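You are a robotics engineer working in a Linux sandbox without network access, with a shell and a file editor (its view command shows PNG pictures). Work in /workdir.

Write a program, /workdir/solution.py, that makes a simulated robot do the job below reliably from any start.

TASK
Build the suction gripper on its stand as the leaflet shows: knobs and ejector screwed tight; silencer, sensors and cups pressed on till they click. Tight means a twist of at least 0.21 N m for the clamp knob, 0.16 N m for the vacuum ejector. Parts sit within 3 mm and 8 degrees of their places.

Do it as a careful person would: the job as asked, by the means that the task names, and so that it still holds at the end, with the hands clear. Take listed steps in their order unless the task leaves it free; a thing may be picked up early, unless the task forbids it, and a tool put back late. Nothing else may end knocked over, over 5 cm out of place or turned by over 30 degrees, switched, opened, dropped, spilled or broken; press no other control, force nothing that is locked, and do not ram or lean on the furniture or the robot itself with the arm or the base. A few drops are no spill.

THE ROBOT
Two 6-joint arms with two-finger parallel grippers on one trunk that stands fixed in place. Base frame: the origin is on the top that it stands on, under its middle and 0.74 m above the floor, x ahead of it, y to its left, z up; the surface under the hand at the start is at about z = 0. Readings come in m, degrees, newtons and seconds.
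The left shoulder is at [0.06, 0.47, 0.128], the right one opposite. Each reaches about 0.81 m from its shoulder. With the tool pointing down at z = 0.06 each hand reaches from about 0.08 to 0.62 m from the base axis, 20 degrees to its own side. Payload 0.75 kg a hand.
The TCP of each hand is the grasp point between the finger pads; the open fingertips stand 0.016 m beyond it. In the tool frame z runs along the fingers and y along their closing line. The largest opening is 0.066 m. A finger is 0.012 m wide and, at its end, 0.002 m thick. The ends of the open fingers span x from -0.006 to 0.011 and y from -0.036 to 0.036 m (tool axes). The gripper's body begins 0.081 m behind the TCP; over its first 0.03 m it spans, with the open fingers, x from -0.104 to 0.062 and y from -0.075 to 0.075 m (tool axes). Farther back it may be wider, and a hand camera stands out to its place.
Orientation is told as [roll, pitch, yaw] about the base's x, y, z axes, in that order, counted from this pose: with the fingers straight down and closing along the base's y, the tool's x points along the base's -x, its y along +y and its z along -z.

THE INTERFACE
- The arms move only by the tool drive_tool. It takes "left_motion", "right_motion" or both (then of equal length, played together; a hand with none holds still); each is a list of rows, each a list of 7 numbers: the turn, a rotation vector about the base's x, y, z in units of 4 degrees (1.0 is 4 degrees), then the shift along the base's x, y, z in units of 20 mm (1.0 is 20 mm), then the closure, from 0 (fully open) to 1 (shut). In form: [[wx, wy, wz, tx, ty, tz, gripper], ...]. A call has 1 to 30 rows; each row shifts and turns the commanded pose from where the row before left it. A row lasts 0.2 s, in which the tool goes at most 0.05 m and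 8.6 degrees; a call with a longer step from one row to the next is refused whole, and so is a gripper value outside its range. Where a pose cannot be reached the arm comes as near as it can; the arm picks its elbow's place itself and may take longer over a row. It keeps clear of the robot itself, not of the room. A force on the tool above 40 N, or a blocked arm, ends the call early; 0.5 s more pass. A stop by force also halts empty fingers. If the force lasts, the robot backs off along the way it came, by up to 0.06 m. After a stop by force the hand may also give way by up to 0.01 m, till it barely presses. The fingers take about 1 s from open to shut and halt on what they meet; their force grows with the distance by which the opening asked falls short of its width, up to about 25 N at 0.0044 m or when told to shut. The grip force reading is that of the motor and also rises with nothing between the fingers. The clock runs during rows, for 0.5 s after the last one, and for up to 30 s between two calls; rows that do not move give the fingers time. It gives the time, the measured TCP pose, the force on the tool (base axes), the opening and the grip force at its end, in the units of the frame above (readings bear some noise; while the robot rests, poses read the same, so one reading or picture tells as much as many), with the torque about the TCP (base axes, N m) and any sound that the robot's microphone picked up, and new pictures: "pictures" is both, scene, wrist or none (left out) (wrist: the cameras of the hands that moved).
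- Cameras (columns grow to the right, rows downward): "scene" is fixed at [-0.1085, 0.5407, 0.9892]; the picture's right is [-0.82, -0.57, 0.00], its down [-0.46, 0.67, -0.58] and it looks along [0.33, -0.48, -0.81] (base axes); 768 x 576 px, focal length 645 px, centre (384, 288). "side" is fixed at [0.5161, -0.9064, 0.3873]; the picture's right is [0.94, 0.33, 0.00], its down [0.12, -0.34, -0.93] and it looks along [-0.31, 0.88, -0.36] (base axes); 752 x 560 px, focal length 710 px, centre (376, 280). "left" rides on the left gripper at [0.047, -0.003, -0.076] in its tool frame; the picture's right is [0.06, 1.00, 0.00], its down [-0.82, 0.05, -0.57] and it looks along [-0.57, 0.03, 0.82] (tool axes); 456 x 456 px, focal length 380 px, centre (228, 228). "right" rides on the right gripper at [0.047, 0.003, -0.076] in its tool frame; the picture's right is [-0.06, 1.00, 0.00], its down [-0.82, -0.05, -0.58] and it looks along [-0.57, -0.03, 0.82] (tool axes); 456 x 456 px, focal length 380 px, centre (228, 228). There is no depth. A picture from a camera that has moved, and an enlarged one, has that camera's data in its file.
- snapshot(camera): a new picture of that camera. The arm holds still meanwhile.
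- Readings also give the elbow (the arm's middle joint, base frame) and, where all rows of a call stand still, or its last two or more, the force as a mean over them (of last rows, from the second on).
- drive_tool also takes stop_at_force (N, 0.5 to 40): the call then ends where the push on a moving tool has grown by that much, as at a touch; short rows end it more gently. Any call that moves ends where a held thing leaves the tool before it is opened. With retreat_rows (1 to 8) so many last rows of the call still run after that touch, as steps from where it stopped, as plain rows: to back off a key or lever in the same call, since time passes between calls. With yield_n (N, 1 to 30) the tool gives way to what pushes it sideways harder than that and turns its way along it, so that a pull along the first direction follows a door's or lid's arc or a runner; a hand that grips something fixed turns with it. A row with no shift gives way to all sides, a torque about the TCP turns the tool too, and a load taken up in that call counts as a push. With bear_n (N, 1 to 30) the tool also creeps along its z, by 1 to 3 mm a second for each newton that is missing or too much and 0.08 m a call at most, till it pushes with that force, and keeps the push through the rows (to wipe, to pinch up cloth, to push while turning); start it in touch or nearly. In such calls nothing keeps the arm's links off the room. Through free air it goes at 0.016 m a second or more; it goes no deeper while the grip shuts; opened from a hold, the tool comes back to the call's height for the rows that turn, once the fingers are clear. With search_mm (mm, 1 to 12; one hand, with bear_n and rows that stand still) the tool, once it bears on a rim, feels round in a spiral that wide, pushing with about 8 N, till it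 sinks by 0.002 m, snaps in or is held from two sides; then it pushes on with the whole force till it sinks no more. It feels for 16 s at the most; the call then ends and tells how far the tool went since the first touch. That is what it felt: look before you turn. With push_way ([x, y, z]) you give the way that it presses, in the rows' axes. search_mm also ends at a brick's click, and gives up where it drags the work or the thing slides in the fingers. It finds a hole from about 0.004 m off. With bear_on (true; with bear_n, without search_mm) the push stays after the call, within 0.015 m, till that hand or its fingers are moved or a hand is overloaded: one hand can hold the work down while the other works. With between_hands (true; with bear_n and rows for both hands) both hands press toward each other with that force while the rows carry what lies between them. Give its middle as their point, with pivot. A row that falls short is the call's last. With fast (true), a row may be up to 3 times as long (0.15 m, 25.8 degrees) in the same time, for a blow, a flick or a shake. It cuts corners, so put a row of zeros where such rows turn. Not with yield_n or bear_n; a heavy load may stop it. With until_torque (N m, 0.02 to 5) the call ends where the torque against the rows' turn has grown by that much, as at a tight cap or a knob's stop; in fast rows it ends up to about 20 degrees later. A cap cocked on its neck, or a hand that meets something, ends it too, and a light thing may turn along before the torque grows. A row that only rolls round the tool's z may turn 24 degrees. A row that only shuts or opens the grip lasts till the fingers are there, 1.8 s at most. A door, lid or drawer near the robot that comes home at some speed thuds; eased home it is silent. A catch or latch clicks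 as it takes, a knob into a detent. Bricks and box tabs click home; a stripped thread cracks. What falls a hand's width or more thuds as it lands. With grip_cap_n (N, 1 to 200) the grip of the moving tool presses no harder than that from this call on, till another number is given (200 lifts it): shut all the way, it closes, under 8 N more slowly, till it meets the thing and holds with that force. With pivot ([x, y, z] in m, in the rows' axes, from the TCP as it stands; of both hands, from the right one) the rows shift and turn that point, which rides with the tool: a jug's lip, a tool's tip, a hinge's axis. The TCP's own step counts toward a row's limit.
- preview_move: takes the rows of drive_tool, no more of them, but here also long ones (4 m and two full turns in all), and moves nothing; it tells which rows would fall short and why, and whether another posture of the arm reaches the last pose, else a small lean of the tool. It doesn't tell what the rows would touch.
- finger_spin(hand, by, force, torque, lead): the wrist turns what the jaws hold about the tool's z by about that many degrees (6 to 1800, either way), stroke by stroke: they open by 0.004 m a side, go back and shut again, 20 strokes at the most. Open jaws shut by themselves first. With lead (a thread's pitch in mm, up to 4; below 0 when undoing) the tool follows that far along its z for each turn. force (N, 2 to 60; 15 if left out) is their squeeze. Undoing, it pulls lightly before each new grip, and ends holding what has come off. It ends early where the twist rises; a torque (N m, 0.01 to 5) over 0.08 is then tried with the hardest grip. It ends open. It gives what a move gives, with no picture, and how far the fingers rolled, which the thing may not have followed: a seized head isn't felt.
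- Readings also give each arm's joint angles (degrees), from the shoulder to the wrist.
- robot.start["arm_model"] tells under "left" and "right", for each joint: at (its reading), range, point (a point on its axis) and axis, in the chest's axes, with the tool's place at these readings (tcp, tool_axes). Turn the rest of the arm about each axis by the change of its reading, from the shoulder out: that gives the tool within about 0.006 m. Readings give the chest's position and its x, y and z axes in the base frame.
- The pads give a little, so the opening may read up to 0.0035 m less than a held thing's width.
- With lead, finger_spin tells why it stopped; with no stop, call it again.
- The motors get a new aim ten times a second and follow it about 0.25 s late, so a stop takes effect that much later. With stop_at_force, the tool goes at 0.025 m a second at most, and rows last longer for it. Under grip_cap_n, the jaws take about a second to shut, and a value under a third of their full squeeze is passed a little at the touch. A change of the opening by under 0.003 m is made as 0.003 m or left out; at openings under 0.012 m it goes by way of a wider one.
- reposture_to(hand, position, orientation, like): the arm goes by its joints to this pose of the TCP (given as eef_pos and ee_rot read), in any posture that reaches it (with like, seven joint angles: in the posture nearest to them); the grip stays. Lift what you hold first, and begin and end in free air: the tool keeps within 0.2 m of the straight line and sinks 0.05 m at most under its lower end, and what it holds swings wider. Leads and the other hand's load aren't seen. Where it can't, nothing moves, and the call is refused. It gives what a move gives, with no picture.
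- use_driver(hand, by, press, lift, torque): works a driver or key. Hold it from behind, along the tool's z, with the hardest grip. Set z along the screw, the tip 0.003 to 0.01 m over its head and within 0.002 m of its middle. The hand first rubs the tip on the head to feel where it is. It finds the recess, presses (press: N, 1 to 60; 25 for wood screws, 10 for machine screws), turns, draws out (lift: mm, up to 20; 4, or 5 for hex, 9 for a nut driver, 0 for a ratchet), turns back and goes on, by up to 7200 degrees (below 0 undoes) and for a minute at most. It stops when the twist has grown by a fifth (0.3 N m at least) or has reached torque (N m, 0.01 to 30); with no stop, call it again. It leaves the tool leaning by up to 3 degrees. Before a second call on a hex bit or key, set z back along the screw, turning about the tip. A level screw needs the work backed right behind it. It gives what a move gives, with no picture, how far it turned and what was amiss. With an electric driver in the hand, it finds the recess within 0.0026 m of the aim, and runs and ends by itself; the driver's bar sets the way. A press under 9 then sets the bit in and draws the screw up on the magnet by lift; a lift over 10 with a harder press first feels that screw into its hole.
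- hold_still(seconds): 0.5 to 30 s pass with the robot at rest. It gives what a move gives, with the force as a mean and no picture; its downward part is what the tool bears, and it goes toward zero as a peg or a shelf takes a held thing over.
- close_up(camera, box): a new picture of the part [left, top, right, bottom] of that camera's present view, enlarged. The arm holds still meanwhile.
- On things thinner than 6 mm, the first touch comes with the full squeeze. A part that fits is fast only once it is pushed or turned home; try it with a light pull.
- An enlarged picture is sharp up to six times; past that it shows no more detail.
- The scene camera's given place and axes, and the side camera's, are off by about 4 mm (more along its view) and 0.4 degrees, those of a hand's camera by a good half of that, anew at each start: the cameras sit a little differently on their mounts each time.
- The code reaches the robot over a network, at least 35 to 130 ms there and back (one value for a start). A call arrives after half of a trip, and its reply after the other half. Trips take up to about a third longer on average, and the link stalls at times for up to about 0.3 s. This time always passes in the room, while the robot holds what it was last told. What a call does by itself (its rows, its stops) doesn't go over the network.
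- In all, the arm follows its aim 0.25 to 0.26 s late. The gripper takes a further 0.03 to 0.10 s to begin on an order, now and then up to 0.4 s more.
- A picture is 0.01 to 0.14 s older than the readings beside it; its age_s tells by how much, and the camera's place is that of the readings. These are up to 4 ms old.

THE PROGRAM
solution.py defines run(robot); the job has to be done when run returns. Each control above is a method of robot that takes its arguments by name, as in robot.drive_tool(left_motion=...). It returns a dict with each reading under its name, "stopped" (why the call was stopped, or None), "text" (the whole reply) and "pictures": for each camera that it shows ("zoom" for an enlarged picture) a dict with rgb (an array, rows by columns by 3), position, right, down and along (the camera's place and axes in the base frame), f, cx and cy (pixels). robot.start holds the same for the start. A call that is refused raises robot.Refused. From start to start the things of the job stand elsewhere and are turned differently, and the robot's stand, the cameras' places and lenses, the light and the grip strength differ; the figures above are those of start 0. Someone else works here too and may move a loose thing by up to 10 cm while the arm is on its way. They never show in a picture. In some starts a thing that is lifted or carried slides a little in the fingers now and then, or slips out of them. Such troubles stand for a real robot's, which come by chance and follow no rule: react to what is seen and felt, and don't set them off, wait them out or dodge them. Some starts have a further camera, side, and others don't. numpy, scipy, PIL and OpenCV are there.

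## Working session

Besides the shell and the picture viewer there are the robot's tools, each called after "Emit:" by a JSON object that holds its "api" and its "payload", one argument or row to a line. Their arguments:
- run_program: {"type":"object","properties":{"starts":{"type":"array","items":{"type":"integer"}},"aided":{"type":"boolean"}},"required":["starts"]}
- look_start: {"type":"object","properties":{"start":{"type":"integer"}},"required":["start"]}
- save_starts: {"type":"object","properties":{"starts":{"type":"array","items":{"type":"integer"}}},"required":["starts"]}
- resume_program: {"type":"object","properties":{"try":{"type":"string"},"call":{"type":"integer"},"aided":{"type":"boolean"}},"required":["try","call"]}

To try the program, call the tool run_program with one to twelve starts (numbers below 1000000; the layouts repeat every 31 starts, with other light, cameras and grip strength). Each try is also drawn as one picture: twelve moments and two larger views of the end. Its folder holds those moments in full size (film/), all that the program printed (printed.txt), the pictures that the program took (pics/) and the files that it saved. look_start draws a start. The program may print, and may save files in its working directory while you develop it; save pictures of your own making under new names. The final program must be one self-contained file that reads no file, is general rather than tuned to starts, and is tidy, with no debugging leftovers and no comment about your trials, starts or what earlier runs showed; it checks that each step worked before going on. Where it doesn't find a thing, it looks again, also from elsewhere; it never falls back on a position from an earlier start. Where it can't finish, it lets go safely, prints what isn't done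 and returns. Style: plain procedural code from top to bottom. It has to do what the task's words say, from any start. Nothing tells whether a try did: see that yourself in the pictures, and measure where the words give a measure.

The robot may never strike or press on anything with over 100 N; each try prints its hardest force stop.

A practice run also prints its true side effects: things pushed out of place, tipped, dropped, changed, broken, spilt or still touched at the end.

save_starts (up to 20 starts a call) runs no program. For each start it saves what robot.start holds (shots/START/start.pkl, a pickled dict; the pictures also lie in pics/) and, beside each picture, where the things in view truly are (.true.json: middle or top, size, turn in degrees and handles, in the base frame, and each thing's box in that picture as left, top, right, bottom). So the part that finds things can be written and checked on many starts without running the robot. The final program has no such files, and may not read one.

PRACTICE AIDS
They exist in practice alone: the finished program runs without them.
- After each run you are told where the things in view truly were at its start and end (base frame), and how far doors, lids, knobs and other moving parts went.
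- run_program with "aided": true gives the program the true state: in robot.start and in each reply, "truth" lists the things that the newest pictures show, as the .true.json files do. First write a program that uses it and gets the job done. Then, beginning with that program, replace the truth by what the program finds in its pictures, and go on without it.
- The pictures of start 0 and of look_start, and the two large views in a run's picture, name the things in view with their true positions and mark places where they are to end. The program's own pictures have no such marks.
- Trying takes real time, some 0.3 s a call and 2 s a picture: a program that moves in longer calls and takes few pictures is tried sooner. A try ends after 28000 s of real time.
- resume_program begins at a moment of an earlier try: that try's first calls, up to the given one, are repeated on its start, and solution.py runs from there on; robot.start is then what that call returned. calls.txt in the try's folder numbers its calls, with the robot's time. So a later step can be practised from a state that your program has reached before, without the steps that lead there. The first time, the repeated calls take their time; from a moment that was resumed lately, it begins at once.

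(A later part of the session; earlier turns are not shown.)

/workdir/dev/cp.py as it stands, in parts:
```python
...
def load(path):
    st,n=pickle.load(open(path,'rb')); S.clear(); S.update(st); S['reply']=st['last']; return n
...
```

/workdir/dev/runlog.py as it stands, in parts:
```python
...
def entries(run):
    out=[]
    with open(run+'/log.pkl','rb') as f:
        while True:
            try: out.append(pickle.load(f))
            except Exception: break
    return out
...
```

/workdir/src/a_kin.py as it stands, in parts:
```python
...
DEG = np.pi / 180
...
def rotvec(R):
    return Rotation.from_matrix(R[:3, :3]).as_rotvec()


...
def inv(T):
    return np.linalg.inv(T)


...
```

View /workdir/tmp/a.png

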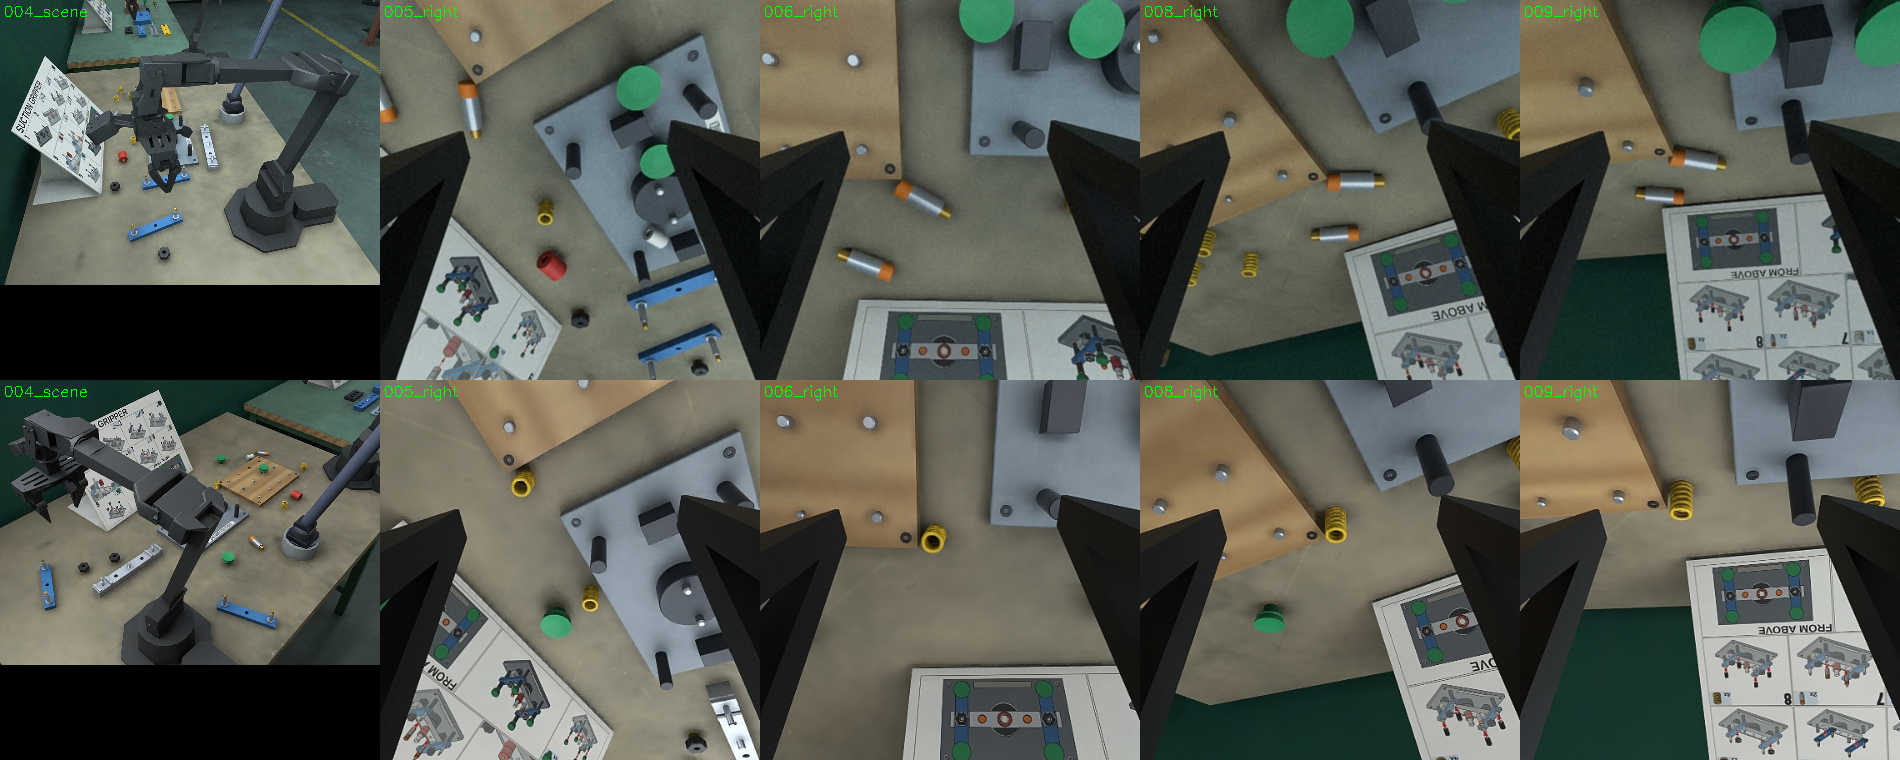

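```bash
cd /workdir; cat src/c_fit.py src/d_models.py src/f_room.py; cat dev/util.py | head -30
```

```text
# ---------------------------------------------------------------- fitting shapes to pictures

def project(view, P):
    """Pixels (as array indices) and depths of points."""
    Q = (np.atleast_2d(P) - view["T"][:3, 3]) @ view["T"][:3, :3]
    depth = np.maximum(Q[:, 2], 1e-3)
    return Q[:, :2] / depth[:, None] * view["f"] + view["c"], depth


def sight(view, px):
    """The line of sight through pixels, scaled to unit depth."""
    px = (np.atleast_2d(px) - view["c"]) / view["f"]
    return np.c_[px, np.ones(len(px))] @ view["T"][:3, :3].T


def on_level(view, px, z):
    way = sight(view, px)
    return view["T"][:3, 3] + way * ((z - view["T"][2, 3]) / np.minimum(way[:, 2], -1e-3))[:, None]


def in_sight(view, px, margin=3):
    h, w = view["free"].shape
    ok = (px[:, 0] > margin) & (px[:, 0] < w - 1 - margin) & (px[:, 1] > margin) & (px[:, 1] < h - 1 - margin)
    ok[ok] = view["free"][px[ok, 1].round().astype(int), px[ok, 0].round().astype(int)] > 0
    return ok


def seen_edges(view, model, T, others=(), gap=5):
    """Visible edge samples of a shape at pose T, about gap pixels apart, in the shape's frame."""
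    eye = apply(inv(T), view["T"][:3, 3])
    P, along = outline(model, eye, gap * np.linalg.norm(eye) / view["f"])
    keep = in_sight(view, project(view, apply(T, P))[0])
    P, along = P[keep], along[keep]
    keep = ~hidden(model, eye, P)
    for other, place in others:
        back = inv(place)
        keep[keep] = ~hidden(other, apply(back, view["T"][:3, 3]), apply(back @ T, P[keep]), 0.7 * MM)
    return P[keep], along[keep]


def edge_normals(view, T, P, along):
    px = project(view, apply(T, P))[0]
    way = project(view, apply(T, P + 1e-4 * along))[0] - px
    way /= np.maximum(np.linalg.norm(way, axis=1, keepdims=True), 1e-9)
    return px, np.c_[-way[:, 1], way[:, 0]]


def find_edges(view, px, normal, reach):
    """For each sample the likeliest picture edge along its normal: offset and strength (0 to 1)."""
    half = int(np.ceil(2.2 * reach)) + 2
    s = np.arange(-half, half + 1, dtype=np.float32)
    profile = 0
    for aside in (-1.3, 0, 1.3):
        x = px[:, :1] + aside * normal[:, 1:] + s * normal[:, :1]
        y = px[:, 1:] - aside * normal[:, :1] + s * normal[:, 1:]
        profile = profile + cv2.remap(view["tone"], x.astype(np.float32), y.astype(np.float32), cv2.INTER_LINEAR,
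                                      borderMode=cv2.BORDER_REPLICATE)
    slope = np.sqrt((((profile[:, 2:] - profile[:, :-2]) / 6) ** 2).sum(2))
    mid = slope[:, 1:-1]
    strength = np.clip((mid - view["grain"]) / (mid + 6), 0, 1) * ((mid >= slope[:, :-2]) & (mid > slope[:, 2:]))
    best = np.argmax(strength ** 2 * np.exp(-0.5 * (s[2:-2] / reach) ** 2), axis=1)
    row = np.arange(len(px))
    a, b, c = slope[row, best], slope[row, best + 1], slope[row, best + 2]
    return s[2:-2][best] + np.clip(0.5 * (a - c) / np.minimum(a - 2 * b + c, -1e-6), -0.5, 0.5), strength[row, best]


def belief(centre, shift, spin, axes=np.eye(3)):
    """How far a pose may be off: mm along and degrees about the given axes, turning about centre."""
    rows = np.zeros((6, 6))
    rows[:3, :3] = axes.T / (np.ones(3) * shift * MM)[:, None]
    rows[3:, 3:] = axes.T / (np.ones(3) * spin * DEG)[:, None]
    return np.asarray(centre, float), rows.T @ rows


def nudged(T, centre, x):
    R = turn(x[3:])
    return pose(centre + x[:3] + R @ (T[:3, 3] - centre), R @ T[:3, :3])


def fit(views, model, start, prior, others=(), reaches=(5, 3, 2, 1.2, 1.2), mean=None):
    """Pull a shape's edges onto the pictures' edges. Gives the pose, how well it agrees (0 to 1),
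    the number of samples and the information matrix."""
    centre, info = prior
    mean = start if mean is None else mean
    R = (start @ inv(mean))[:3, :3]
    x = np.r_[start[:3, 3] - centre - R @ (mean[:3, 3] - centre), rotvec(R)]
    T, agree, count, H = start, 0, 0, info
    for reach in reaches:
        found = []
        for view in views:
            P, along = seen_edges(view, model, T, others)
            if len(P) > 3:
                px, normal = edge_normals(view, T, P, along)
                offset, strength = find_edges(view, px, normal, reach)
                found.append((view, P, px + offset[:, None] * normal, normal, strength))
        if not found:
            return T, 0, 0, info
        for _ in range(3):
            H, g, good = info.copy(), -info @ x, []
            for view, P, target, normal, strength in found:
                W = apply(T, P)
                px, depth = project(view, W)
                miss = ((target - px) * normal).sum(1)
                slope = np.c_[normal * view["f"], -((px - view["c"]) * normal).sum(1)] / depth[:, None]
                slope = slope @ view["T"][:3, :3].T
                J = np.c_[slope, np.cross(W - centre - x[:3], slope)]
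                weight = strength / (1 + (miss / (0.6 * reach)) ** 2) ** 2 / (0.5 + 0.5 * reach) ** 2
                H += J.T @ (J * weight[:, None])
                g += J.T @ (weight * miss)
                good.append(np.minimum(2 * strength, 1) * np.exp(-0.5 * (miss / 1.0) ** 2))
            x = x + np.linalg.solve(H, g)
            T = nudged(mean, centre, x)
        good = np.concatenate(good)
        agree, count = good.mean(), len(good)
    return T, agree, count, H


def edge_maps(view):
    """Blurred edge strength in eight directions, at half size."""
    if "maps" not in view:
        small = cv2.pyrDown(view["tone"])
        gx, gy = cv2.Sobel(small, -1, 1, 0, scale=0.125), cv2.Sobel(small, -1, 0, 1, scale=0.125)
        xx, xy, yy = (gx * gx).sum(2), (gx * gy).sum(2), (gy * gy).sum(2)
        size, angle = np.sqrt(xx + yy), 0.5 * np.arctan2(2 * xy, xx - yy)
        size = np.clip((size - view["grain"]) / (size + 8), 0, 1) * (view["free"][::2, ::2] > 0)
        view["maps"] = np.array([cv2.GaussianBlur(size * (np.cos(angle - k * np.pi / 8) ** 8 - 0.2), (0, 0), 0.8)
                                 for k in range(8)], np.float32)
    return view["maps"]


def slide(view, model, T, radius, others=(), keep=1):
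    """Shift a shape across the picture to where its edges match best: a list of (score, pose)."""
    P, along = seen_edges(view, model, T, others, gap=8)
    if len(P) < 8:
        return []
    pick = np.linspace(0, len(P) - 1, min(len(P), 260)).astype(int)
    px, normal = edge_normals(view, T, P[pick], along[pick])
    r = int(radius / 2) + 1
    maps = np.pad(edge_maps(view), ((0, 0), (r, r), (r, r)))
    score = np.zeros((2 * r + 1, 2 * r + 1), np.float32)
    way = np.round(np.arctan2(normal[:, 1], normal[:, 0]) * 8 / np.pi).astype(int) % 8
    for (u, v), k in zip(np.round(px / 2).astype(int), way):
        score += maps[k, v:v + 2 * r + 1, u:u + 2 * r + 1]
    middle = apply(T, P.mean(0))
    at, depth = project(view, middle)
    out = []
    for _ in range(keep):
        v, u = np.unravel_index(score.argmax(), score.shape)
        step = (sight(view, at + [2 * (u - r), 2 * (v - r)]) - sight(view, at))[0] * depth[0]
        out.append((score[v, u] / len(px), shifted(T, step)))
        cv2.circle(score, (int(u), int(v)), 4, -1e3, -1)
    return out


def tone_of(rgb):
    """Brightness and two colour differences, and the grain of their gradients."""
    tone = cv2.transform(rgb.astype(np.float32), np.array([[0.3, 0.5, 0.2], [0.8, -0.8, 0], [0.4, 0.4, -0.8]]))
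    tone = cv2.GaussianBlur(tone, (0, 0), 0.6)
    return tone, 0.6 * float(np.median(np.linalg.norm(tone[::3, 2::3] - tone[::3, :-2:3], axis=2))) + 0.3


# ---------------------------------------------------------------- the fixtures, the parts and the hand (mm)

STAND = shape(
    block("grey", 0, 12, 79.1, 124.1) + rod("black", 12, 35.1, 30.9) + block("white", 11, 12.2, 6.6, 60, -68, 0)[:1] + oblong(12.2, 6.6, 60, -68, 0)
    + [i for s in PAIR for i in lathe("steel", [(35.1, 3.9), (44, 3.9), (46.1, 2.5)], 0, 21 * s)
       + block("black", 12, 35.8, 14.8, 9.8, 0, 85 * s)]
    + [i for s in PAIR for t in PAIR for i in rod("black", 12, 55.5, 6.8, 58 * t, 85 * s)
       + [("ring", 68 * t, 113 * s, 12.8, 4.5)]])
TRAY = shape(
    block("wood", 0, 14, 90, 120) + [("ring", 81 * t, 111 * s, 15, 4.5) for s in PAIR for t in PAIR]
    + [i for y in (-90, -30, 30, 90) for i in rod("steel", 14, 20, 2.7, -65, y) + rod("steel", 14, 22, 4.2, 0, y)]
    + rod("steel", 14, 19.3, 2.7, 65, 30) + rod("steel", 14, 20.4, 4, 65, 90)
    + [("ring", 65, y, 14, 5.75) for y in (-90, -30)])
LEAFLET = shape(loop([(0, -209, 2), (0, 209, 2), (150.6, 209, 262.3), (150.6, -209, 262.3)]))
LEAFLET_BULK = [(shape(block("white", 0, 302, 6, 211, 5, 0)), pose(R=rot_y(30 * DEG))),
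                (shape(block("white", 0, 12, 110, 211, 115, 0) + block("white", 0, 110, 60, 211, 135, 0)), pose())]
TRUNK = shape(rod("robot", 0, 45, 56) + rod("robot", 45, 110, 46) + rod("robot", 110, 800, 30, -8, 0)
              + [i for s in PAIR for i in rod("robot", 0, 12, 104, 60, 470 * s) + rod("robot", 12, 78, 56, 60, 470 * s)
                 + rod("robot", 78, 160, 42, 60, 470 * s) + block("robot", 0, 45, 80, 52, -60, 470 * s)])


def finger_edges(width):
    return shape([line for s in PAIR for y in [s * width / MM / 2] for line in (
        ("line", 9, y, 16, -1.4, y, 16), ("line", 9, y, 16, 17.4, y + 2.24 * s, -12),
        ("line", -1.4, y, 16, -10.4, y + 2.24 * s, -12))])


def finger_corners(width, s):
    corners = np.array([(9, 0, 16), (-1.4, 0, 16), (9, 2, 16), (23, 5, -36), (25, 5, -46), (25, 22, -46),
                        (19, 18, -24), (-27, 5, -40), (-27, 22, -40), (-20, 5, -75), (20, 5, -60), (20, 22, -60)])
    return (corners * MM + [0, width / 2, 0]) * [1, s, 1]


def finger_cloud():
    """Points on one finger, y counted from its gripping face."""
    points = []
    for back in (0, 3, 6, 10, 14, 19, 25, 32, 40, 48, 56, 66, 78, 90):
        low, high = (-1.4 - 0.45 * back, 9 + 0.28 * back) if back < 60 else (-27, 27) if back < 70 else (-20, 20)
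        for x in np.linspace(low, high, 4 if back < 12 else 6):
            points += [(x, 0.08 * min(back, 60), 16 - back), (x, min(1.5 + 0.42 * back, 23), 16 - back)]
    return np.array(points) * MM


FINGER = finger_cloud()
PALM = np.array([(x, y, -92, 12) for x in (-8, 8) for y in range(-66, 67, 12)]
                + [(x, y, -101, 6) for x in (-30, 30) for y in range(-60, 61, 15)]
                + [(52, 0, -84, 14), (38, 0, -93, 8), (-8, 0, -130, 36), (-8, 0, -165, 36), (0, 0, -200, 40)]
                + [(x, y, z, 11) for x, z in ((-101, -112), (-109, -126), (-86, -122), (-72, -133), (-55, -142))
                   for y in (-15, 0, 15)]) * MM


# ---------------------------------------------------------------- clearances

PARKED = {"left": np.array([0.33, 0.51, 0.27]), "right": np.array([0.33, -0.51, 0.27])}
# The robot keeps its hands out of these zones round its arms' feet and its trunk.
KEEP_OUT = shape([i for s in PAIR for i in rod("robot", -60, 85, 112, 60, 470 * s)]
                 + rod("robot", -60, 110, 76) + rod("robot", 110, 800, 55, -8, 0))


def other_side(side):
    return "left" if side == "right" else "right"


def fixtures():
    return [(STAND, S["stand"]), (TRAY, S["tray"])]


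def furniture():
    return [(TRUNK, pose())] + [(model, S["leaflet"] @ T) for model, T in LEAFLET_BULK]


def placed_shape(part):
    return KINDS[part["kind"]]["bulk"], part["T"]


def solids(things):
    """All cones and boxes of some placed shapes: centres, axes, half sizes, roundness and reach."""
    centres, axes, halves, rounds = [], [], [], []
    for model, T in things:
        for rows, is_round in ((model["cone"], True), (model["box"], False)):
            half = rows[:, 4:].max(1, initial=0)[:, None] * [1, 1] if is_round else rows[:, 4:]
            centres.append(apply(T, np.c_[rows[:, :2], rows[:, 2:4].mean(1)]))
            halves.append(np.c_[half, (rows[:, 3] - rows[:, 2]) / 2])
            axes += [T[:3, :3]] * len(rows)
            rounds += [is_round] * len(rows)
    centres, axes, halves = np.vstack(centres), np.array(axes), np.vstack(halves)
    return centres, axes, halves, np.array(rounds), np.einsum("mij,mj->mi", abs(axes), halves)


OWN_ZONES = solids([(KEEP_OUT, pose())])


def others_than(*but):
    """The parts that are not in a hand, except the given ones."""
    return [p for p in S["parts"] if all(p is not b for b in (*but, *S["held"].values()))]


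def room(*but, more=()):
    """Everything that a hand has to keep off, except the given parts."""
    return solids(fixtures() + furniture() + [placed_shape(p) for p in [*others_than(*but), *more]])


def distance(space, P, radius=0.0, far=0.03):
    """The least gap between balls round the points P and the solids of a room."""
    centres, axes, halves, rounds, reach = space
    pad = far + np.max(radius)
    near = ((centres + reach > P.min(0) - pad) & (centres - reach < P.max(0) + pad)).all(1)
    if not near.any():
        return far
    local = abs((P[None] - centres[near, None]) @ axes[near])
    out = local - halves[near, None]
    rings = rounds[near]
    out[rings, :, 0] = np.hypot(local[rings, :, 0], local[rings, :, 1]) - halves[near][rings, :1]
    out[rings, :, 1] = -1
    gaps = np.sqrt((np.maximum(out, 0) ** 2).sum(2)) + np.minimum(out.max(2), 0)
    return min(far, float((gaps - radius).min()))


def finger_points(width):
    one = FINGER + [0, width / 2, 0]
    return np.vstack([one, one * [1, -1, 1]])


def finger_gap(space, T, width):
    return distance(space, apply(T, finger_points(width)))


def body_gap(space, side, T, q):
    """The least gap of the hand's body and the forearm to the room, the table, the upper arm and the other hand."""
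    elbow, wrist = apply(S["base"][side], arm_points(q))
    palm, radius = apply(T, PALM[:, :3]), PALM[:, 3]
    forearm = wrist + np.linspace(0.15, 1, 7)[:, None] * (elbow - wrist)
    upper = SHOULDER[side] + np.linspace(0.15, 0.7, 6)[:, None] * (elbow - SHOULDER[side])
    other = PARKED[other_side(side)] + 0.11 * EZ
    return min(distance(space, palm, radius), distance(space, forearm, 0.035), (palm[:, 2] - radius).min(),
               (np.linalg.norm(palm[:, None] - upper, axis=2) - radius[:, None]).min() - 0.03,
               (np.linalg.norm(palm - other, axis=1) - radius).min() - 0.13)


def own_gap(T, width):
    """How far the hand stays outside the robot's own zones."""
    return min(finger_gap(OWN_ZONES, T, width), distance(OWN_ZONES, apply(T, PALM[:, :3]), PALM[:, 3]))


def reach(side, T, spare=3 * DEG):
    """Joint angles for a true tool pose, if the arm gets there with room to spare."""
    q = inverse(side, T)
    if q is None or q[2] < 29 * DEG or q[4] < 18 * DEG:
        return None
    read = q - S["offsets"][side]
    return q if (read > Q_LOW + spare).all() and (read < Q_HIGH - spare).all() else None

import json,cv2,numpy as np,pickle,glob,sys,os
sys.path.insert(0,'/workdir/dev')
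from mont import mont
np.set_printoptions(precision=4,suppress=True,linewidth=170)
def load(path):
    p=json.load(open(path[:-4]+'.json'))
    for k in('position','right','down','along'): p[k]=np.array(p[k])
    p['rgb']=cv2.imread(path)[:,:,::-1].copy()
    return p
def ray(p,u,v): return p['along']+p['right']*(u-p['cx'])/p['f']+p['down']*(v-p['cy'])/p['f']
def onz(p,u,v,z):
    d=ray(p,u,v); return p['position']+d*(z-p['position'][2])/d[2]
def height(p,u,v,xy):
    d=ray(p,u,v); t=np.dot(np.array(xy[:2])-p['position'][:2],d[:2])/np.dot(d[:2],d[:2]); return p['position'][2]+t*d[2]
```

```bash
cd /workdir/dev; cat > fx1.py <<'E'
from runlog import *
for r in sorted(glob.glob('/workdir/runs/02[01]_*')):
    cps=sorted(glob.glob(r+'/cp_*.pkl'),key=lambda f:int(f.split('_')[-1][:-4]))
    st=pickle.load(open(cps[0],'rb'))[0]
    E=[e for e in entries(r) if e[0]=='view'][:1]
    fx=E[0][6]; n=int(r.split('start')[-1])
    j=json.load(open(r+'/pics/000_scene.json'))
    print(n,n%31,'stand',np.round(st['stand'][:2,3],3),round(rotvec(st['stand'])[2]/DEG,1),'first',np.round(fx['stand'][:2,3],3),round(rotvec(fx['stand'])[2]/DEG,1),'tray',np.round(st['x'][3:5],3),round(st['x'][5]/DEG,1),'leaf',np.round((inv(st['stand'])@fx['leaflet'])[:2,3],3),round(rotvec(fx['leaflet'])[2]/DEG),'cam',np.round(j['position'],2),os.path.exists(r+'/pics/000_side.png'))
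E
python3 fx1.py
```

```text
31 0 stand [0.264 0.014] 0.4 first [0.269 0.009] -0.0 tray [ 0.01 -0.3 ] 0.0 leaf [ 0.198 -0.022] -1 cam [-0.41  0.61  1.25] True
32 1 stand [ 0.322 -0.041] -0.4 first [0.3 0. ] 0.0 tray [ 0.01 -0.3 ] -0.0 leaf [0.184 0.035] -2 cam [-0.22  0.79  0.73] True
33 2 stand [0.266 0.01 ] 0.2 first [0.266 0.01 ] -0.4 tray [ 0.01 -0.3 ] 0.0 leaf [ 0.173 -0.024] -3 cam [-0.21  0.64  0.76] True
34 3 stand [0.329 0.06 ] 0.0 first [0.327 0.067] -0.1 tray [ 0.01 -0.3 ] -0.1 leaf [ 0.219 -0.007] -1 cam [-0.33 -0.64  0.69] True
36 5 stand [ 0.321 -0.044] -0.6 first [ 0.311 -0.042] 0.2 tray [ 0.01 -0.3 ] -0.1 leaf [0.204 0.101] -2 cam [0.08 0.54 1.  ] True
38 7 stand [0.321 0.063] 0.4 first [0.319 0.064] -0.0 tray [ 0.01 -0.3 ] -0.1 leaf [0.178 0.016] 7 cam [ 0.64 -0.55  0.91] True
39 8 stand [ 0.326 -0.039] 0.2 first [ 0.309 -0.049] -0.2 tray [ 0.011 -0.301] 0.1 leaf [0.189 0.008] -3 cam [-0.37 -0.59  0.81] True
42 11 stand [0.317 0.062] 0.1 first [0.32 0.06] 0.3 tray [ 0.01 -0.3 ] 0.0 leaf [0.221 0.029] -3 cam [-0.06  0.46  0.94] True
43 12 stand [ 0.322 -0.039] -0.0 first [ 0.318 -0.04 ] -0.7 tray [ 0.01 -0.3 ] -0.1 leaf [0.207 0.072] -5 cam [-0.27 -0.46  0.91] True
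45 14 stand [0.312 0.062] 0.3 first [0.314 0.056] -0.3 tray [ 0.01 -0.3 ] 0.0 leaf [0.187 0.034] -3 cam [0.6  0.84 0.77] True
48 17 stand [0.22 0.11] 0.0 first [0.233 0.098] -0.1 tray [ 0.01 -0.3 ] 0.0 leaf [ 0.206 -0.081] -2 cam [-0.41  0.87  1.06] True
55 24 stand [0.319 0.061] 0.1 first [0.334 0.058] 0.2 tray [ 0.01 -0.3 ] -0.0 leaf [ 0.239 -0.022] 1 cam [-0.1   0.55  0.98] True
62 0 stand [0.265 0.013] 0.3 first [0.3 0. ] 0.0 tray [ 0.01 -0.3 ] 0.0 leaf [ 0.203 -0.032] 0 cam [ 0.26 -0.81  0.76] True
63 1 stand [ 0.32  -0.041] -0.2 first [ 0.313 -0.029] 0.4 tray [ 0.01 -0.3 ] -0.0 leaf [0.178 0.04 ] -1 cam [-0.26  0.62  0.9 ] True
64 2 stand [0.267 0.01 ] 0.1 first [0.266 0.013] 0.2 tray [ 0.01 -0.3 ] -0.0 leaf [0.19  0.003] 0 cam [ 0.3  -1.    1.08] True
66 4 stand [0.3 0. ] 0.0 first [0.3 0. ] 0.0 tray [ 0.01 -0.3 ] 0.0 leaf [0.199 0.099] -1 cam [0.36 0.9  0.67] True
67 5 stand [ 0.319 -0.044] -0.3 first [ 0.316 -0.04 ] -0.1 tray [ 0.01 -0.3 ] -0.0 leaf [0.214 0.099] -2 cam [-0.18  0.44  0.9 ] True
69 7 stand [0.321 0.063] 0.4 first [0.31  0.053] 0.1 tray [ 0.01 -0.3 ] -0.1 leaf [0.169 0.004] 7 cam [ 0.68 -0.59  0.85] True
70 8 stand [ 0.326 -0.039] 0.4 first [ 0.323 -0.052] -0.2 tray [ 0.01 -0.3 ] -0.1 leaf [0.201 0.006] -3 cam [-0.34 -0.65  1.28] True
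72 10 stand [0.32  0.011] -0.2 first [0.309 0.013] 0.2 tray [ 0.01 -0.3 ] 0.0 leaf [0.185 0.091] -1 cam [-0.24 -0.74  1.2 ] True
73 11 stand [0.317 0.062] 0.2 first [0.318 0.054] -0.1 tray [ 0.01 -0.3 ] 0.0 leaf [0.218 0.021] -3 cam [ 0.54 -0.68  0.71] True
74 12 stand [ 0.32  -0.039] 0.1 first [ 0.325 -0.036] 0.0 tray [ 0.01 -0.3 ] 0.0 leaf [0.218 0.079] -4 cam [-0.23  0.64  1.26] True
75 13 stand [0.268 0.061] 0.2 first [0.28  0.061] 0.4 tray [ 0.01 -0.3 ] 0.0 leaf [ 0.238 -0.075] 1 cam [-0.31  0.86  1.11] True
78 16 stand [0.3 0. ] 0.0 first [0.3 0. ] 0.0 tray [ 0.01 -0.3 ] 0.0 leaf [0.206 0.088] 6 cam [-0.31  0.78  0.8 ] True
```

```bash
cd /workdir; cat src/e_parts.py src/k_plan.py
```

```text
def spots(model, colour):
    """Points spread over those faces of a shape that have one colour."""
    points = []
    for hull, paint in zip(model["hulls"], model["colour"]):
        low, high = hull[:16:2], hull[16::2]
        if paint == colour:
            rings = 1 + int(min(high[0, 2] - low[0, 2], 0.025) / 0.005)
            points += [low + (k + 0.5) / rings * (high - low) for k in range(rings)]
            points += [end.mean(0) + s * (end - end.mean(0))[k::2] for end in (low, high) for k, s in enumerate((0.6, 0.85))]
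    return np.unique(np.vstack(points).round(6), axis=0) if points else np.zeros((0, 3))


def holds(leans, heights, depths, swivel=0):
    """Ways to hold a part: the fingers' lean against its axis, the height on the axis, the depth from the
    fingertips, and the hand's swivel (90 degrees: by the end faces)."""
    return [(lean * DEG, height * MM, depth * MM, swivel * DEG)
            for lean in sorted({s * a for a in leans for s in PAIR}) for height in heights for depth in depths]


def part_kind(items, count, colour, rests, width, entry, usual, spare=(), bulk=None, spins=None):
    """A kind of part. It stands on z = 0 as it is built in; rests are the tilts at which it can lie (degrees);
    entry is how far it goes onto its seat; the spare holds are for getting it out of a tight place;
    spins are the turns about its axis that leave it the same, if it is not round."""
    model = shape(items)
    bulk = shape(bulk) if bulk else model
    return {"model": model, "bulk": bulk, "skin": outline(bulk, np.ones(3), 6 * MM)[0], "count": count,
            "spots": {paint: spots(bulk, paint) for paint in (colour, "brass")}, "colour": colour,
            "rests": np.array(rests) * DEG, "width": width * MM, "entry": entry * MM, "spins": spins,
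            "holds": usual, "spare": list(spare)}


KINDS = {
    "spine": part_kind(
        block("silver", 0, 20, 15, 108) + lathe("steel", [(20, 4.5), (31.3, 4.5), (32, 3.8)])
        + [i for s in PAIR for i in lathe("steel", [(20, 3.95), (45, 3.95), (46, 2.95)], 0, 85 * s)
           + [("ring", 0, 44 * s, 20, 5)] + block("silver", 20, 24.9, 15, 2.45, 0, 67.5 * s)
           + block("silver", 20, 24.9, 15, 2.45, 0, 102.5 * s)],
        1, "silver", [0], 30, 10, holds((0, 15, 30), [12], (8, 5)), holds([45], [12], [5]), spins=(np.pi / 2, -np.pi / 2)),
    "cross arm": part_kind(
        block("blue", 0, 12, 73, 13) + [("ring", 0, 0, 12, 4.45)]
        + [i for x in (-58, 58) for i in lathe("steel", [(16, 4.95), (41.9, 4.95), (43, 3.85)], x)
           + lathe("brass", [(43, 3.5), (49.7, 3.5), (51, 2.35)], x) + [("cone", x, 0, 12, 16, 8.2, 8.2, "steel")]],
        2, "blue", [0], 26, 26, holds([0], [10], [6]) + holds([15], [10], [4.7]) + holds([30], [10], [4]),
        spins=(0, np.pi)),
    "knob": part_kind(
        rod("brass", 0, 9.5, 8.1) + star(9.5, 14) + star(18.5, 14) + star(20, 12.6)
        + [("ring", 0, 0, 20, 4.75), ("cone", 0, 0, 9.5, 18.5, 12.9, 12.9, "black")]
        + [("cone", 11.4 * np.cos(a), 11.4 * np.sin(a), 9.5, 18.5, 3.6, 3.6, "black") for a in np.arange(6) * np.pi / 3],
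        2, "black", [0, 54, 90, 180], 29, 14,
        holds([0], [14], (8, 5)) + holds((25, 45), [14], (6, 4)) + holds([135], [13], [2.5]),
        holds([0], [16], [2.5]) + holds((70, 90, 110, 160), [14], [3]),
        bulk=rod("brass", 0, 9.5, 8.1) + rod("black", 9.5, 20, 15)),
    "ejector": part_kind(
        lathe("red", [(0, 13.9), (14.4, 13.9), (29.3, 13.9), (30, 13.2)]) + [("ring", 0, 0, 0, 5.5)]
        + lathe("brass", [(30, 3.5), (37, 3.5), (38, 2.6)]),
        1, "red", [90, 0], 28, 12, holds([0], [20], (11, 6)) + holds((40, 45, 50, 90), [16], (8, 5)),
        holds((60, 90, 120), (7, 15, 23), [5]) + holds([90], [19], [8], 90)),
    "silencer": part_kind(
        lathe("white", [(0, 9), (22, 9), (24, 7)]) + [("ring", 0, 0, 0, 4.7)],
        1, "white", [90, 0, 180], 18, 8, holds((0, 20), [15], (8, 5)) + holds((45, 52, 60, 90, 135), [14], (5, 3.5)),
        holds((60, 90, 120), (5, 18), [4]) + holds([90], [12], [6], 90)),
    "sensor": part_kind(
        lathe("brass", [(0, 3.7), (1.3, 5), (11, 5)]) + rod("steel", 11, 41, 8)
        + lathe("orange", [(41, 8), (52, 8), (53, 7)])[1:],
        2, "orange", [90], 16, 11,
        holds((0, 20), [44], [9]) + holds((45, 52, 60), [41], (4.5, 3.5)) + holds((70, 90, 110), [30], [4.5]),
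        holds((60, 90, 120), (16, 22, 38, 47), [4]) + holds([90], [26.5], [5], 90)),
    "spring": part_kind(
        rod("yellow", 1.5, 24.5, 8.45) + [("ring", 0, 0, z, 5.3) for z in (0.5, 25.5)],
        4, "yellow", [0, 90], 17, 35, holds((0, 20, 35), [16], (9, 5)) + holds((45, 52, 60, 90), [14], (4.5, 3.5)),
        holds((0, 30), [21], [4]) + holds((60, 90, 120), (6, 20), [4]) + holds([90], [13], [6], 90),
        bulk=rod("yellow", 0, 26, 8.6)),
    "cup": part_kind(
        lathe("green", [(0, 8.7), (10, 9), (12, 15), (14, 16), (16.1, 14.3), (24, 17.5)]) + [("ring", 0, 0, 0, 4.6)],
        4, "green", [0, 59, 82, 150, 180], 34, 8,
        holds((0, 15, 30, 45, 60), [19], (9, 6)) + holds([90], [17], [2.5]) + holds((125, 140), [3.5], [4]),
        holds((0, 30, 60, 90, 120), [19], [4])),
}


def middle(part):
    return apply(part["T"], KINDS[part["kind"]]["model"]["middle"])


def tilt_of(T):
    return angle(T[:3, 2], EZ)


def level_at(p):
    """The height of what lies under a point: the stand's plate, the tray or the table."""
    for T, half, top in ((S["stand"], (0.08, 0.125), 0.012), (S["tray"], (0.09, 0.12), 0.014)):
        if (abs(apply(inv(T), p)[:2]) < half).all():
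            return top
    return 0.0


def resting(kind, p, yaw, tilt):
    """The pose of a part that lies with its middle over a point."""
    R = rot_z(yaw) @ rot_y(tilt)
    centre = R @ KINDS[kind]["model"]["middle"]
    return pose((p[0] - centre[0], p[1] - centre[1], level_at(p) - (KINDS[kind]["skin"] @ R[2]).min()), R)

# ---------------------------------------------------------------- choosing grasps

# The leaflet's steps: the kind of part, the step that carries it (None: the stand) and its place there (mm).
STEPS = ([("spine", None, (0, 0, 36))]
         + [("cross arm", 0, (0, 85 * s, 20)) for s in PAIR] + [("knob", 0, (0, 85 * s, 32)) for s in PAIR]
         + [("ejector", 0, (0, 0, 20)), ("silencer", 5, (0, 0, 30))] + [("sensor", 0, (0, 44 * s, 9)) for s in PAIR]
         + [(kind, arm, (58 * s, 0, z)) for kind, z in (("spring", 16), ("cup", 43)) for arm in (1, 2) for s in PAIR])
SCREWED, PRESSED = ("knob", "ejector"), ("silencer", "sensor", "cup")
SPOTS = np.array([(x, y, 0) for x in np.arange(0.07, 0.52, 0.02) for y in np.arange(-0.46, 0.47, 0.02)])
RELAY = 3.0    # the cost of setting a part down and taking it again, against that of an awkward grasp


def seat_pose(step):
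    _, carrier, place = STEPS[step]
    under = S["stand"] if carrier is None else S["built"][carrier]["T"] if carrier in S["built"] else seat_pose(carrier)
    return under @ pose(np.array(place) * MM)


def still_to_come():
    return [{"kind": STEPS[step][0], "T": seat_pose(step)} for step in range(len(STEPS)) if step not in S["built"]]


def hold_pose(kind, hold, spin=0.0):
    """A part's pose in the tool's frame."""
    lean, height, depth, swivel = hold
    across = 0 if kind in SCREWED and lean == 0 else 3.8 * MM
    return pose((across, 0, 0.016 - depth), rot_z(swivel) @ rot_y(np.pi - lean) @ rot_z(spin)) @ pose((0, 0, -height))


def endways(in_hand):
    return abs(in_hand[1, 2]) > 0.7


def span(kind, in_hand):
    """A part's width between the fingers."""
    if endways(in_hand):
        return np.ptp(KINDS[kind]["skin"][:, 2])
    by_neck = kind == "cup" and apply(inv(in_hand), [0.004, 0, 0.012])[2] < 0.009
    return 0.018 if by_neck else KINDS[kind]["width"]


def levelled(kind, T):
    """The same pose of a round part, turned about its axis till its y is level."""
    if KINDS[kind]["spins"] or tilt_of(T) < 0.2 or tilt_of(T) > np.pi - 0.2:
        return T
    return pose(T[:3, 3], rot_z(np.arctan2(T[1, 2], T[0, 2])) @ rot_y(tilt_of(T)))


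def spins_of(kind, T, hold):
    """The turns about a lying part's axis from which a hold can be taken, each with its cost."""
    if KINDS[kind]["spins"]:
        return [(spin, 0) for spin in KINDS[kind]["spins"]]
    if abs(T[2, 2]) > 0.98:
        return [(spin * DEG, 0) for spin in range(0, 360, 60 if kind == "knob" else 15)]
    cants = (0, 25, -25) if hold in KINDS[kind]["spare"] else (0,)
    return [((spin + cant) * DEG, abs(cant) / 40) for spin in (0, 180) for cant in cants]


def lowest(kind, T):
    return apply(T, KINDS[kind]["skin"])[:, 2].min()


def hand_cost(space, side, T, widths, floor, rise=0.03, graze=0.0, leeway=0.0):
    """How awkward it is to have the hand at a pose and to get there, and the best opening; None if it can't be.
    The fingers' sloping backs may graze things by so much; leeway is taken off all margins."""
    spare = 3 * DEG - 8 * leeway
    q = reach(side, T, spare)
    if q is None or any(reach(side, near, spare) is None for near in (shifted(T, rise * EZ), backed(T, 0.05 - 8 * leeway))):
        return None
    if apply(T, finger_points(widths[0]))[:, 2].min() < floor + 0.4 * MM - leeway:
        return None
    body = min(body_gap(space, side, T, q), body_gap(space, side, backed(T, 0.05), q))
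    if body < 0.004 - leeway:
        return None
    gaps, own = [], min(own_gap(T, widths[-1]), own_gap(backed(T, 0.05), widths[-1]) + 0.005) + leeway
    for width in widths:
        points = np.vstack([apply(backed(T, back), finger_points(width)) for back in (0, 0.018)])
        points[:, 2] = np.maximum(points[:, 2], floor + 0.009)
        gaps.append(min(distance(space, points) + graze + leeway / 2, 0.007, 0.3 * own + 0.002))
    if max(gaps) < 0.3 * MM:
        return None
    failed = sum(s == side and alike_poses(T, tried, 0.015, 12 * DEG) for s, tried in S["failed"])
    strain = 4 * failed + max(0, 42 * DEG - q[2]) * 3 + max(0, 35 * DEG - q[4]) * 3 + 0.1 * abs(q[5]) + 0.1 * abs(q[3])
    return 0.002 / max(gaps) + 0.008 / body + strain, widths[int(np.argmax(gaps))]


def best_pick(space, side, kind, T, hold, near=None):
    """The handiest way to take a lying part by a hold: cost, its pose in the hand and the opening. None if there is none."""
    T = levelled(kind, T)
    floor = lowest(kind, T)
    options = []
    for spin, cost in spins_of(kind, T, hold):
        in_hand = hold_pose(kind, hold, spin)
        widths = np.minimum(span(kind, in_hand) + np.array([15, 10, 6]) * MM, OPEN)
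        found = hand_cost(space, side, T @ inv(in_hand), widths, floor, graze=2 * MM * (hold in KINDS[kind]["spare"]))
        if found:
            apart = 0 if near is None else np.linalg.norm(rotvec(near @ in_hand @ inv(T)))
            options.append((found[0] + cost + apart, in_hand, found[1]))
    return min(options, key=lambda o: o[0], default=None)


def best_put(space, side, kind, in_hand, targets, rise=0.03, leeway=0.0):
    """The handiest of some poses to bring a held part to: cost, that pose and the opening to let go with."""
    options, widths = [], span(kind, in_hand) + np.array([12, 7]) * MM
    for T in targets:
        found = hand_cost(space, side, T @ inv(in_hand), widths, lowest(kind, T), rise, leeway=leeway)
        if found:
            options.append((found[0], T, found[1]))
    return min(options, key=lambda o: o[0], default=None)


def put_as_held(side, targets, rise=0.03):
    """The same for a part as it has come to lie in the hand, with smaller margins if need be."""
    part, space = S["held"][side], room()
    return (best_put(space, side, part["kind"], part["in_hand"], targets, rise)
            or best_put(space, side, part["kind"], part["in_hand"], targets, rise, 3 * MM))


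def turned(kind, T):
    """All poses that leave a part the same as at T."""
    return [T @ pose(R=rot_z(a)) for a in ((0, np.pi) if KINDS[kind]["spins"] else np.arange(0, 360, 15) * DEG)]


def alike(kind, T, in_hand):
    """The poses like T in which a held part can be set down."""
    if abs(T[2, 2]) > 0.98:
        return turned(kind, T)
    if endways(in_hand):
        return [T @ pose(R=rot_z(-np.arctan2(in_hand[2, 1], in_hand[2, 0])))]
    closing = in_hand[1, :3]
    return [T @ pose(R=rot_z(a + np.arctan2(closing[0], closing[1]))) for a in (0, np.pi)]


def hold_cost(kind, hold):
    if hold in KINDS[kind]["spare"]:
        return 6 + 2 * hold[3] + 100 * abs(hold[1] - KINDS[kind]["model"]["middle"][2])
    deepest = max(h[2] for h in KINDS[kind]["holds"] if h[:2] == hold[:2])
    return 1.5 * abs(hold[0]) + (0.8 if hold[2] < deepest else 0)


def view_cost(kind, hold):
    """The camera sees best how a held part meets its seat if it looks nearly along the part's axis."""
    return 0 if KINDS[kind]["spins"] else 3 * max(0, -hold[0]) + (4 * max(0, hold[0] - 15 * DEG) if kind == "cup" else 0)


def first_spin(kind):
    return (KINDS[kind]["spins"] or (0,))[0]


def finishes(step):
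    """The hands and holds that can bring a part to its seat, each with its cost."""
    kind = STEPS[step][0]
    space, out = room(), []
    for side in SIDES:
        for hold in KINDS[kind]["holds"]:
            if abs(hold[0]) <= (0 if kind in SCREWED else 61 * DEG):
                put = best_put(space, side, kind, hold_pose(kind, hold, first_spin(kind)), turned(kind, seat_pose(step)),
                               KINDS[kind]["entry"] + 0.025)
                if put:
                    out.append((put[0] + hold_cost(kind, hold) + view_cost(kind, hold), side, hold))
    return sorted(out)


def any_grasp(kind):
    return sorted((hold_cost(kind, hold), side, hold) for side in SIDES for hold in KINDS[kind]["holds"]
                  if abs(hold[0]) <= 61 * DEG)


def best_way(space, kind, T, ends, bar=1e3):
    """The cheapest pick that suits one of some (cost, hand, hold): a plan, or None."""
    best = None
    for cost, side, hold in ends:
        if cost + 0.5 >= (best["cost"] if best else bar):
            break
        pick = best_pick(space, side, kind, T, hold)
        if pick and cost + pick[0] < (best["cost"] if best else bar):
            best = {"cost": cost + pick[0], "side": side, "hold": hold, "in_hand": pick[1], "width": pick[2]}
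    return best


def lay_downs(kind, spot, tilt):
    if tilt == 0 and not KINDS[kind]["spins"]:
        return [resting(kind, spot, 0, 0)]
    return [resting(kind, spot, yaw * DEG, tilt) for yaw in range(0, 180 if tilt == 0 else 360, 30)]


def free_spots(part, sides):
    """Clear places on the table that the given hands reach, the handiest first."""
    space = room(part, more=still_to_come())
    wanted = KINDS[part["kind"]]["width"] / 2 + 0.035
    out = []
    for spot in SPOTS:
        far = [np.linalg.norm((spot - SHOULDER[side])[:2]) for side in sides]
        if max(far) < 0.66 and min(far) > 0.24:
            gap = distance(space, spot[None] + 0.008 * EZ, far=wanted)
            if gap > wanted - 0.022:
                out.append((40 * (wanted - gap) + sum(12 * max(0, f - 0.5) for f in far)
                            + np.linalg.norm(spot - middle(part)) + np.linalg.norm(spot - S["stand"][:3, 3]), spot))
    return [spot for _, spot in sorted(out, key=lambda o: o[0])]


def best_relay(part, ends, bar=1e3):
    """The cheapest way to set a part down where one of some (cost, hand, hold) can take it: a plan, or None."""
    kind = part["kind"]
    here, clear, later = room(), room(part), room(part, more=still_to_come())
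    picks = []
    for group in ("holds", "spare"):
        if not picks or picks[0][0] > 3.5:
            found = [(side, hold, best_pick(here, side, kind, part["T"], hold)) for side in SIDES for hold in KINDS[kind][group]]
            picks += [(pick[0] + 0.4 * hold_cost(kind, hold), side, hold, pick) for side, hold, pick in found if pick]
            picks.sort(key=lambda p: p[0])
    best = None
    for tilt in ([0.0] if 0 in KINDS[kind]["rests"] else []) + ([np.pi / 2] if not KINDS[kind]["spins"] else []):
        for giver, taker in {(p[1], e[1]) for p in picks for e in ends}:
            tried, hits = [], 0
            for spot in free_spots(part, {giver, taker}):
                if hits >= 2 or len(tried) >= 14:
                    break
                if any(np.linalg.norm(spot - other) < 0.03 for other in tried):
                    continue
                tried.append(spot)
                for T in lay_downs(kind, spot, tilt):
                    limit = (best["cost"] if best else bar) - RELAY - picks[0][0] - 0.5 - tilt
                    if distance(later, apply(T, KINDS[kind]["skin"])) < 0.01:
                        continue
                    then = best_way(later, kind, T, [e for e in ends if e[1] == taker], limit)
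                    for cost, side, hold, pick in picks if then else ():
                        put = side == giver and best_put(clear, side, kind, pick[1], alike(kind, T, pick[1]))
                        if put:
                            hits += 1
                            cost += put[0] + then["cost"] + RELAY + tilt
                            if cost < (best["cost"] if best else bar):
                                best = {"cost": cost, "side": side, "hold": hold, "in_hand": pick[1], "width": pick[2],
                                        "spot": T}
                            break
    return best


def plan_to_clear(part):
    plan = best_relay(part, any_grasp(part["kind"]))
    return plan and dict(plan, part=part)


def plan_to_make_room(shapes, but):
    """A plan that takes away the nearest loose part round some placed shapes, or None."""
    space = solids(shapes)
    gaps = [(distance(space, apply(p["T"], KINDS[p["kind"]]["skin"]), far=0.05), p) for p in loose() if p is not but]
    plans = (plan_to_clear(p) for gap, p in sorted(gaps, key=lambda g: g[0]) if gap < 0.04)
    return next((plan for plan in plans if plan), None)


def plan_for(step):
    """Which part to take for a step, how, and whether to set it down on the way: a plan, or None."""
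    kind, ends, space = STEPS[step][0], finishes(step), room()
    if not ends:
        return plan_to_make_room([(KINDS[kind]["bulk"], seat_pose(step))], None)
    parts = sorted(loose(kind), key=lambda p: -p["merit"])[:sum(p["kind"] == kind for p in still_to_come())]
    best = None
    for part in parts:
        plan = best_way(space, kind, part["T"], ends, best["cost"] if best else 1e3)
        best = dict(plan, part=part) if plan else best
    for goal in (ends, any_grasp(kind)):
        for part in parts:
            if not best or goal is ends and best["cost"] > RELAY + ends[0][0] + 1.7:
                plan = best_relay(part, goal, best["cost"] if best else 1e3)
                best = dict(plan, part=part) if plan else best
    for part in parts:
        best = best or plan_to_make_room([placed_shape(part)], part)
    return best


def hemmed_in(part):
    """Whether a part lies where the growing gripper would cover it or keep the hands from it."""
    kind, later = part["kind"], still_to_come()
    if (abs(apply(inv(S["stand"]), middle(part))[:2]) > (0.14, 0.18)).any() or KINDS[kind]["spins"]:
        return False
    near = distance(solids([placed_shape(p) for p in later]), apply(part["T"], KINDS[kind]["skin"])) < 0.012
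    return near or best_way(room(more=later), kind, part["T"], any_grasp(kind), 3.2 + tilt_of(part["T"])) is None
```

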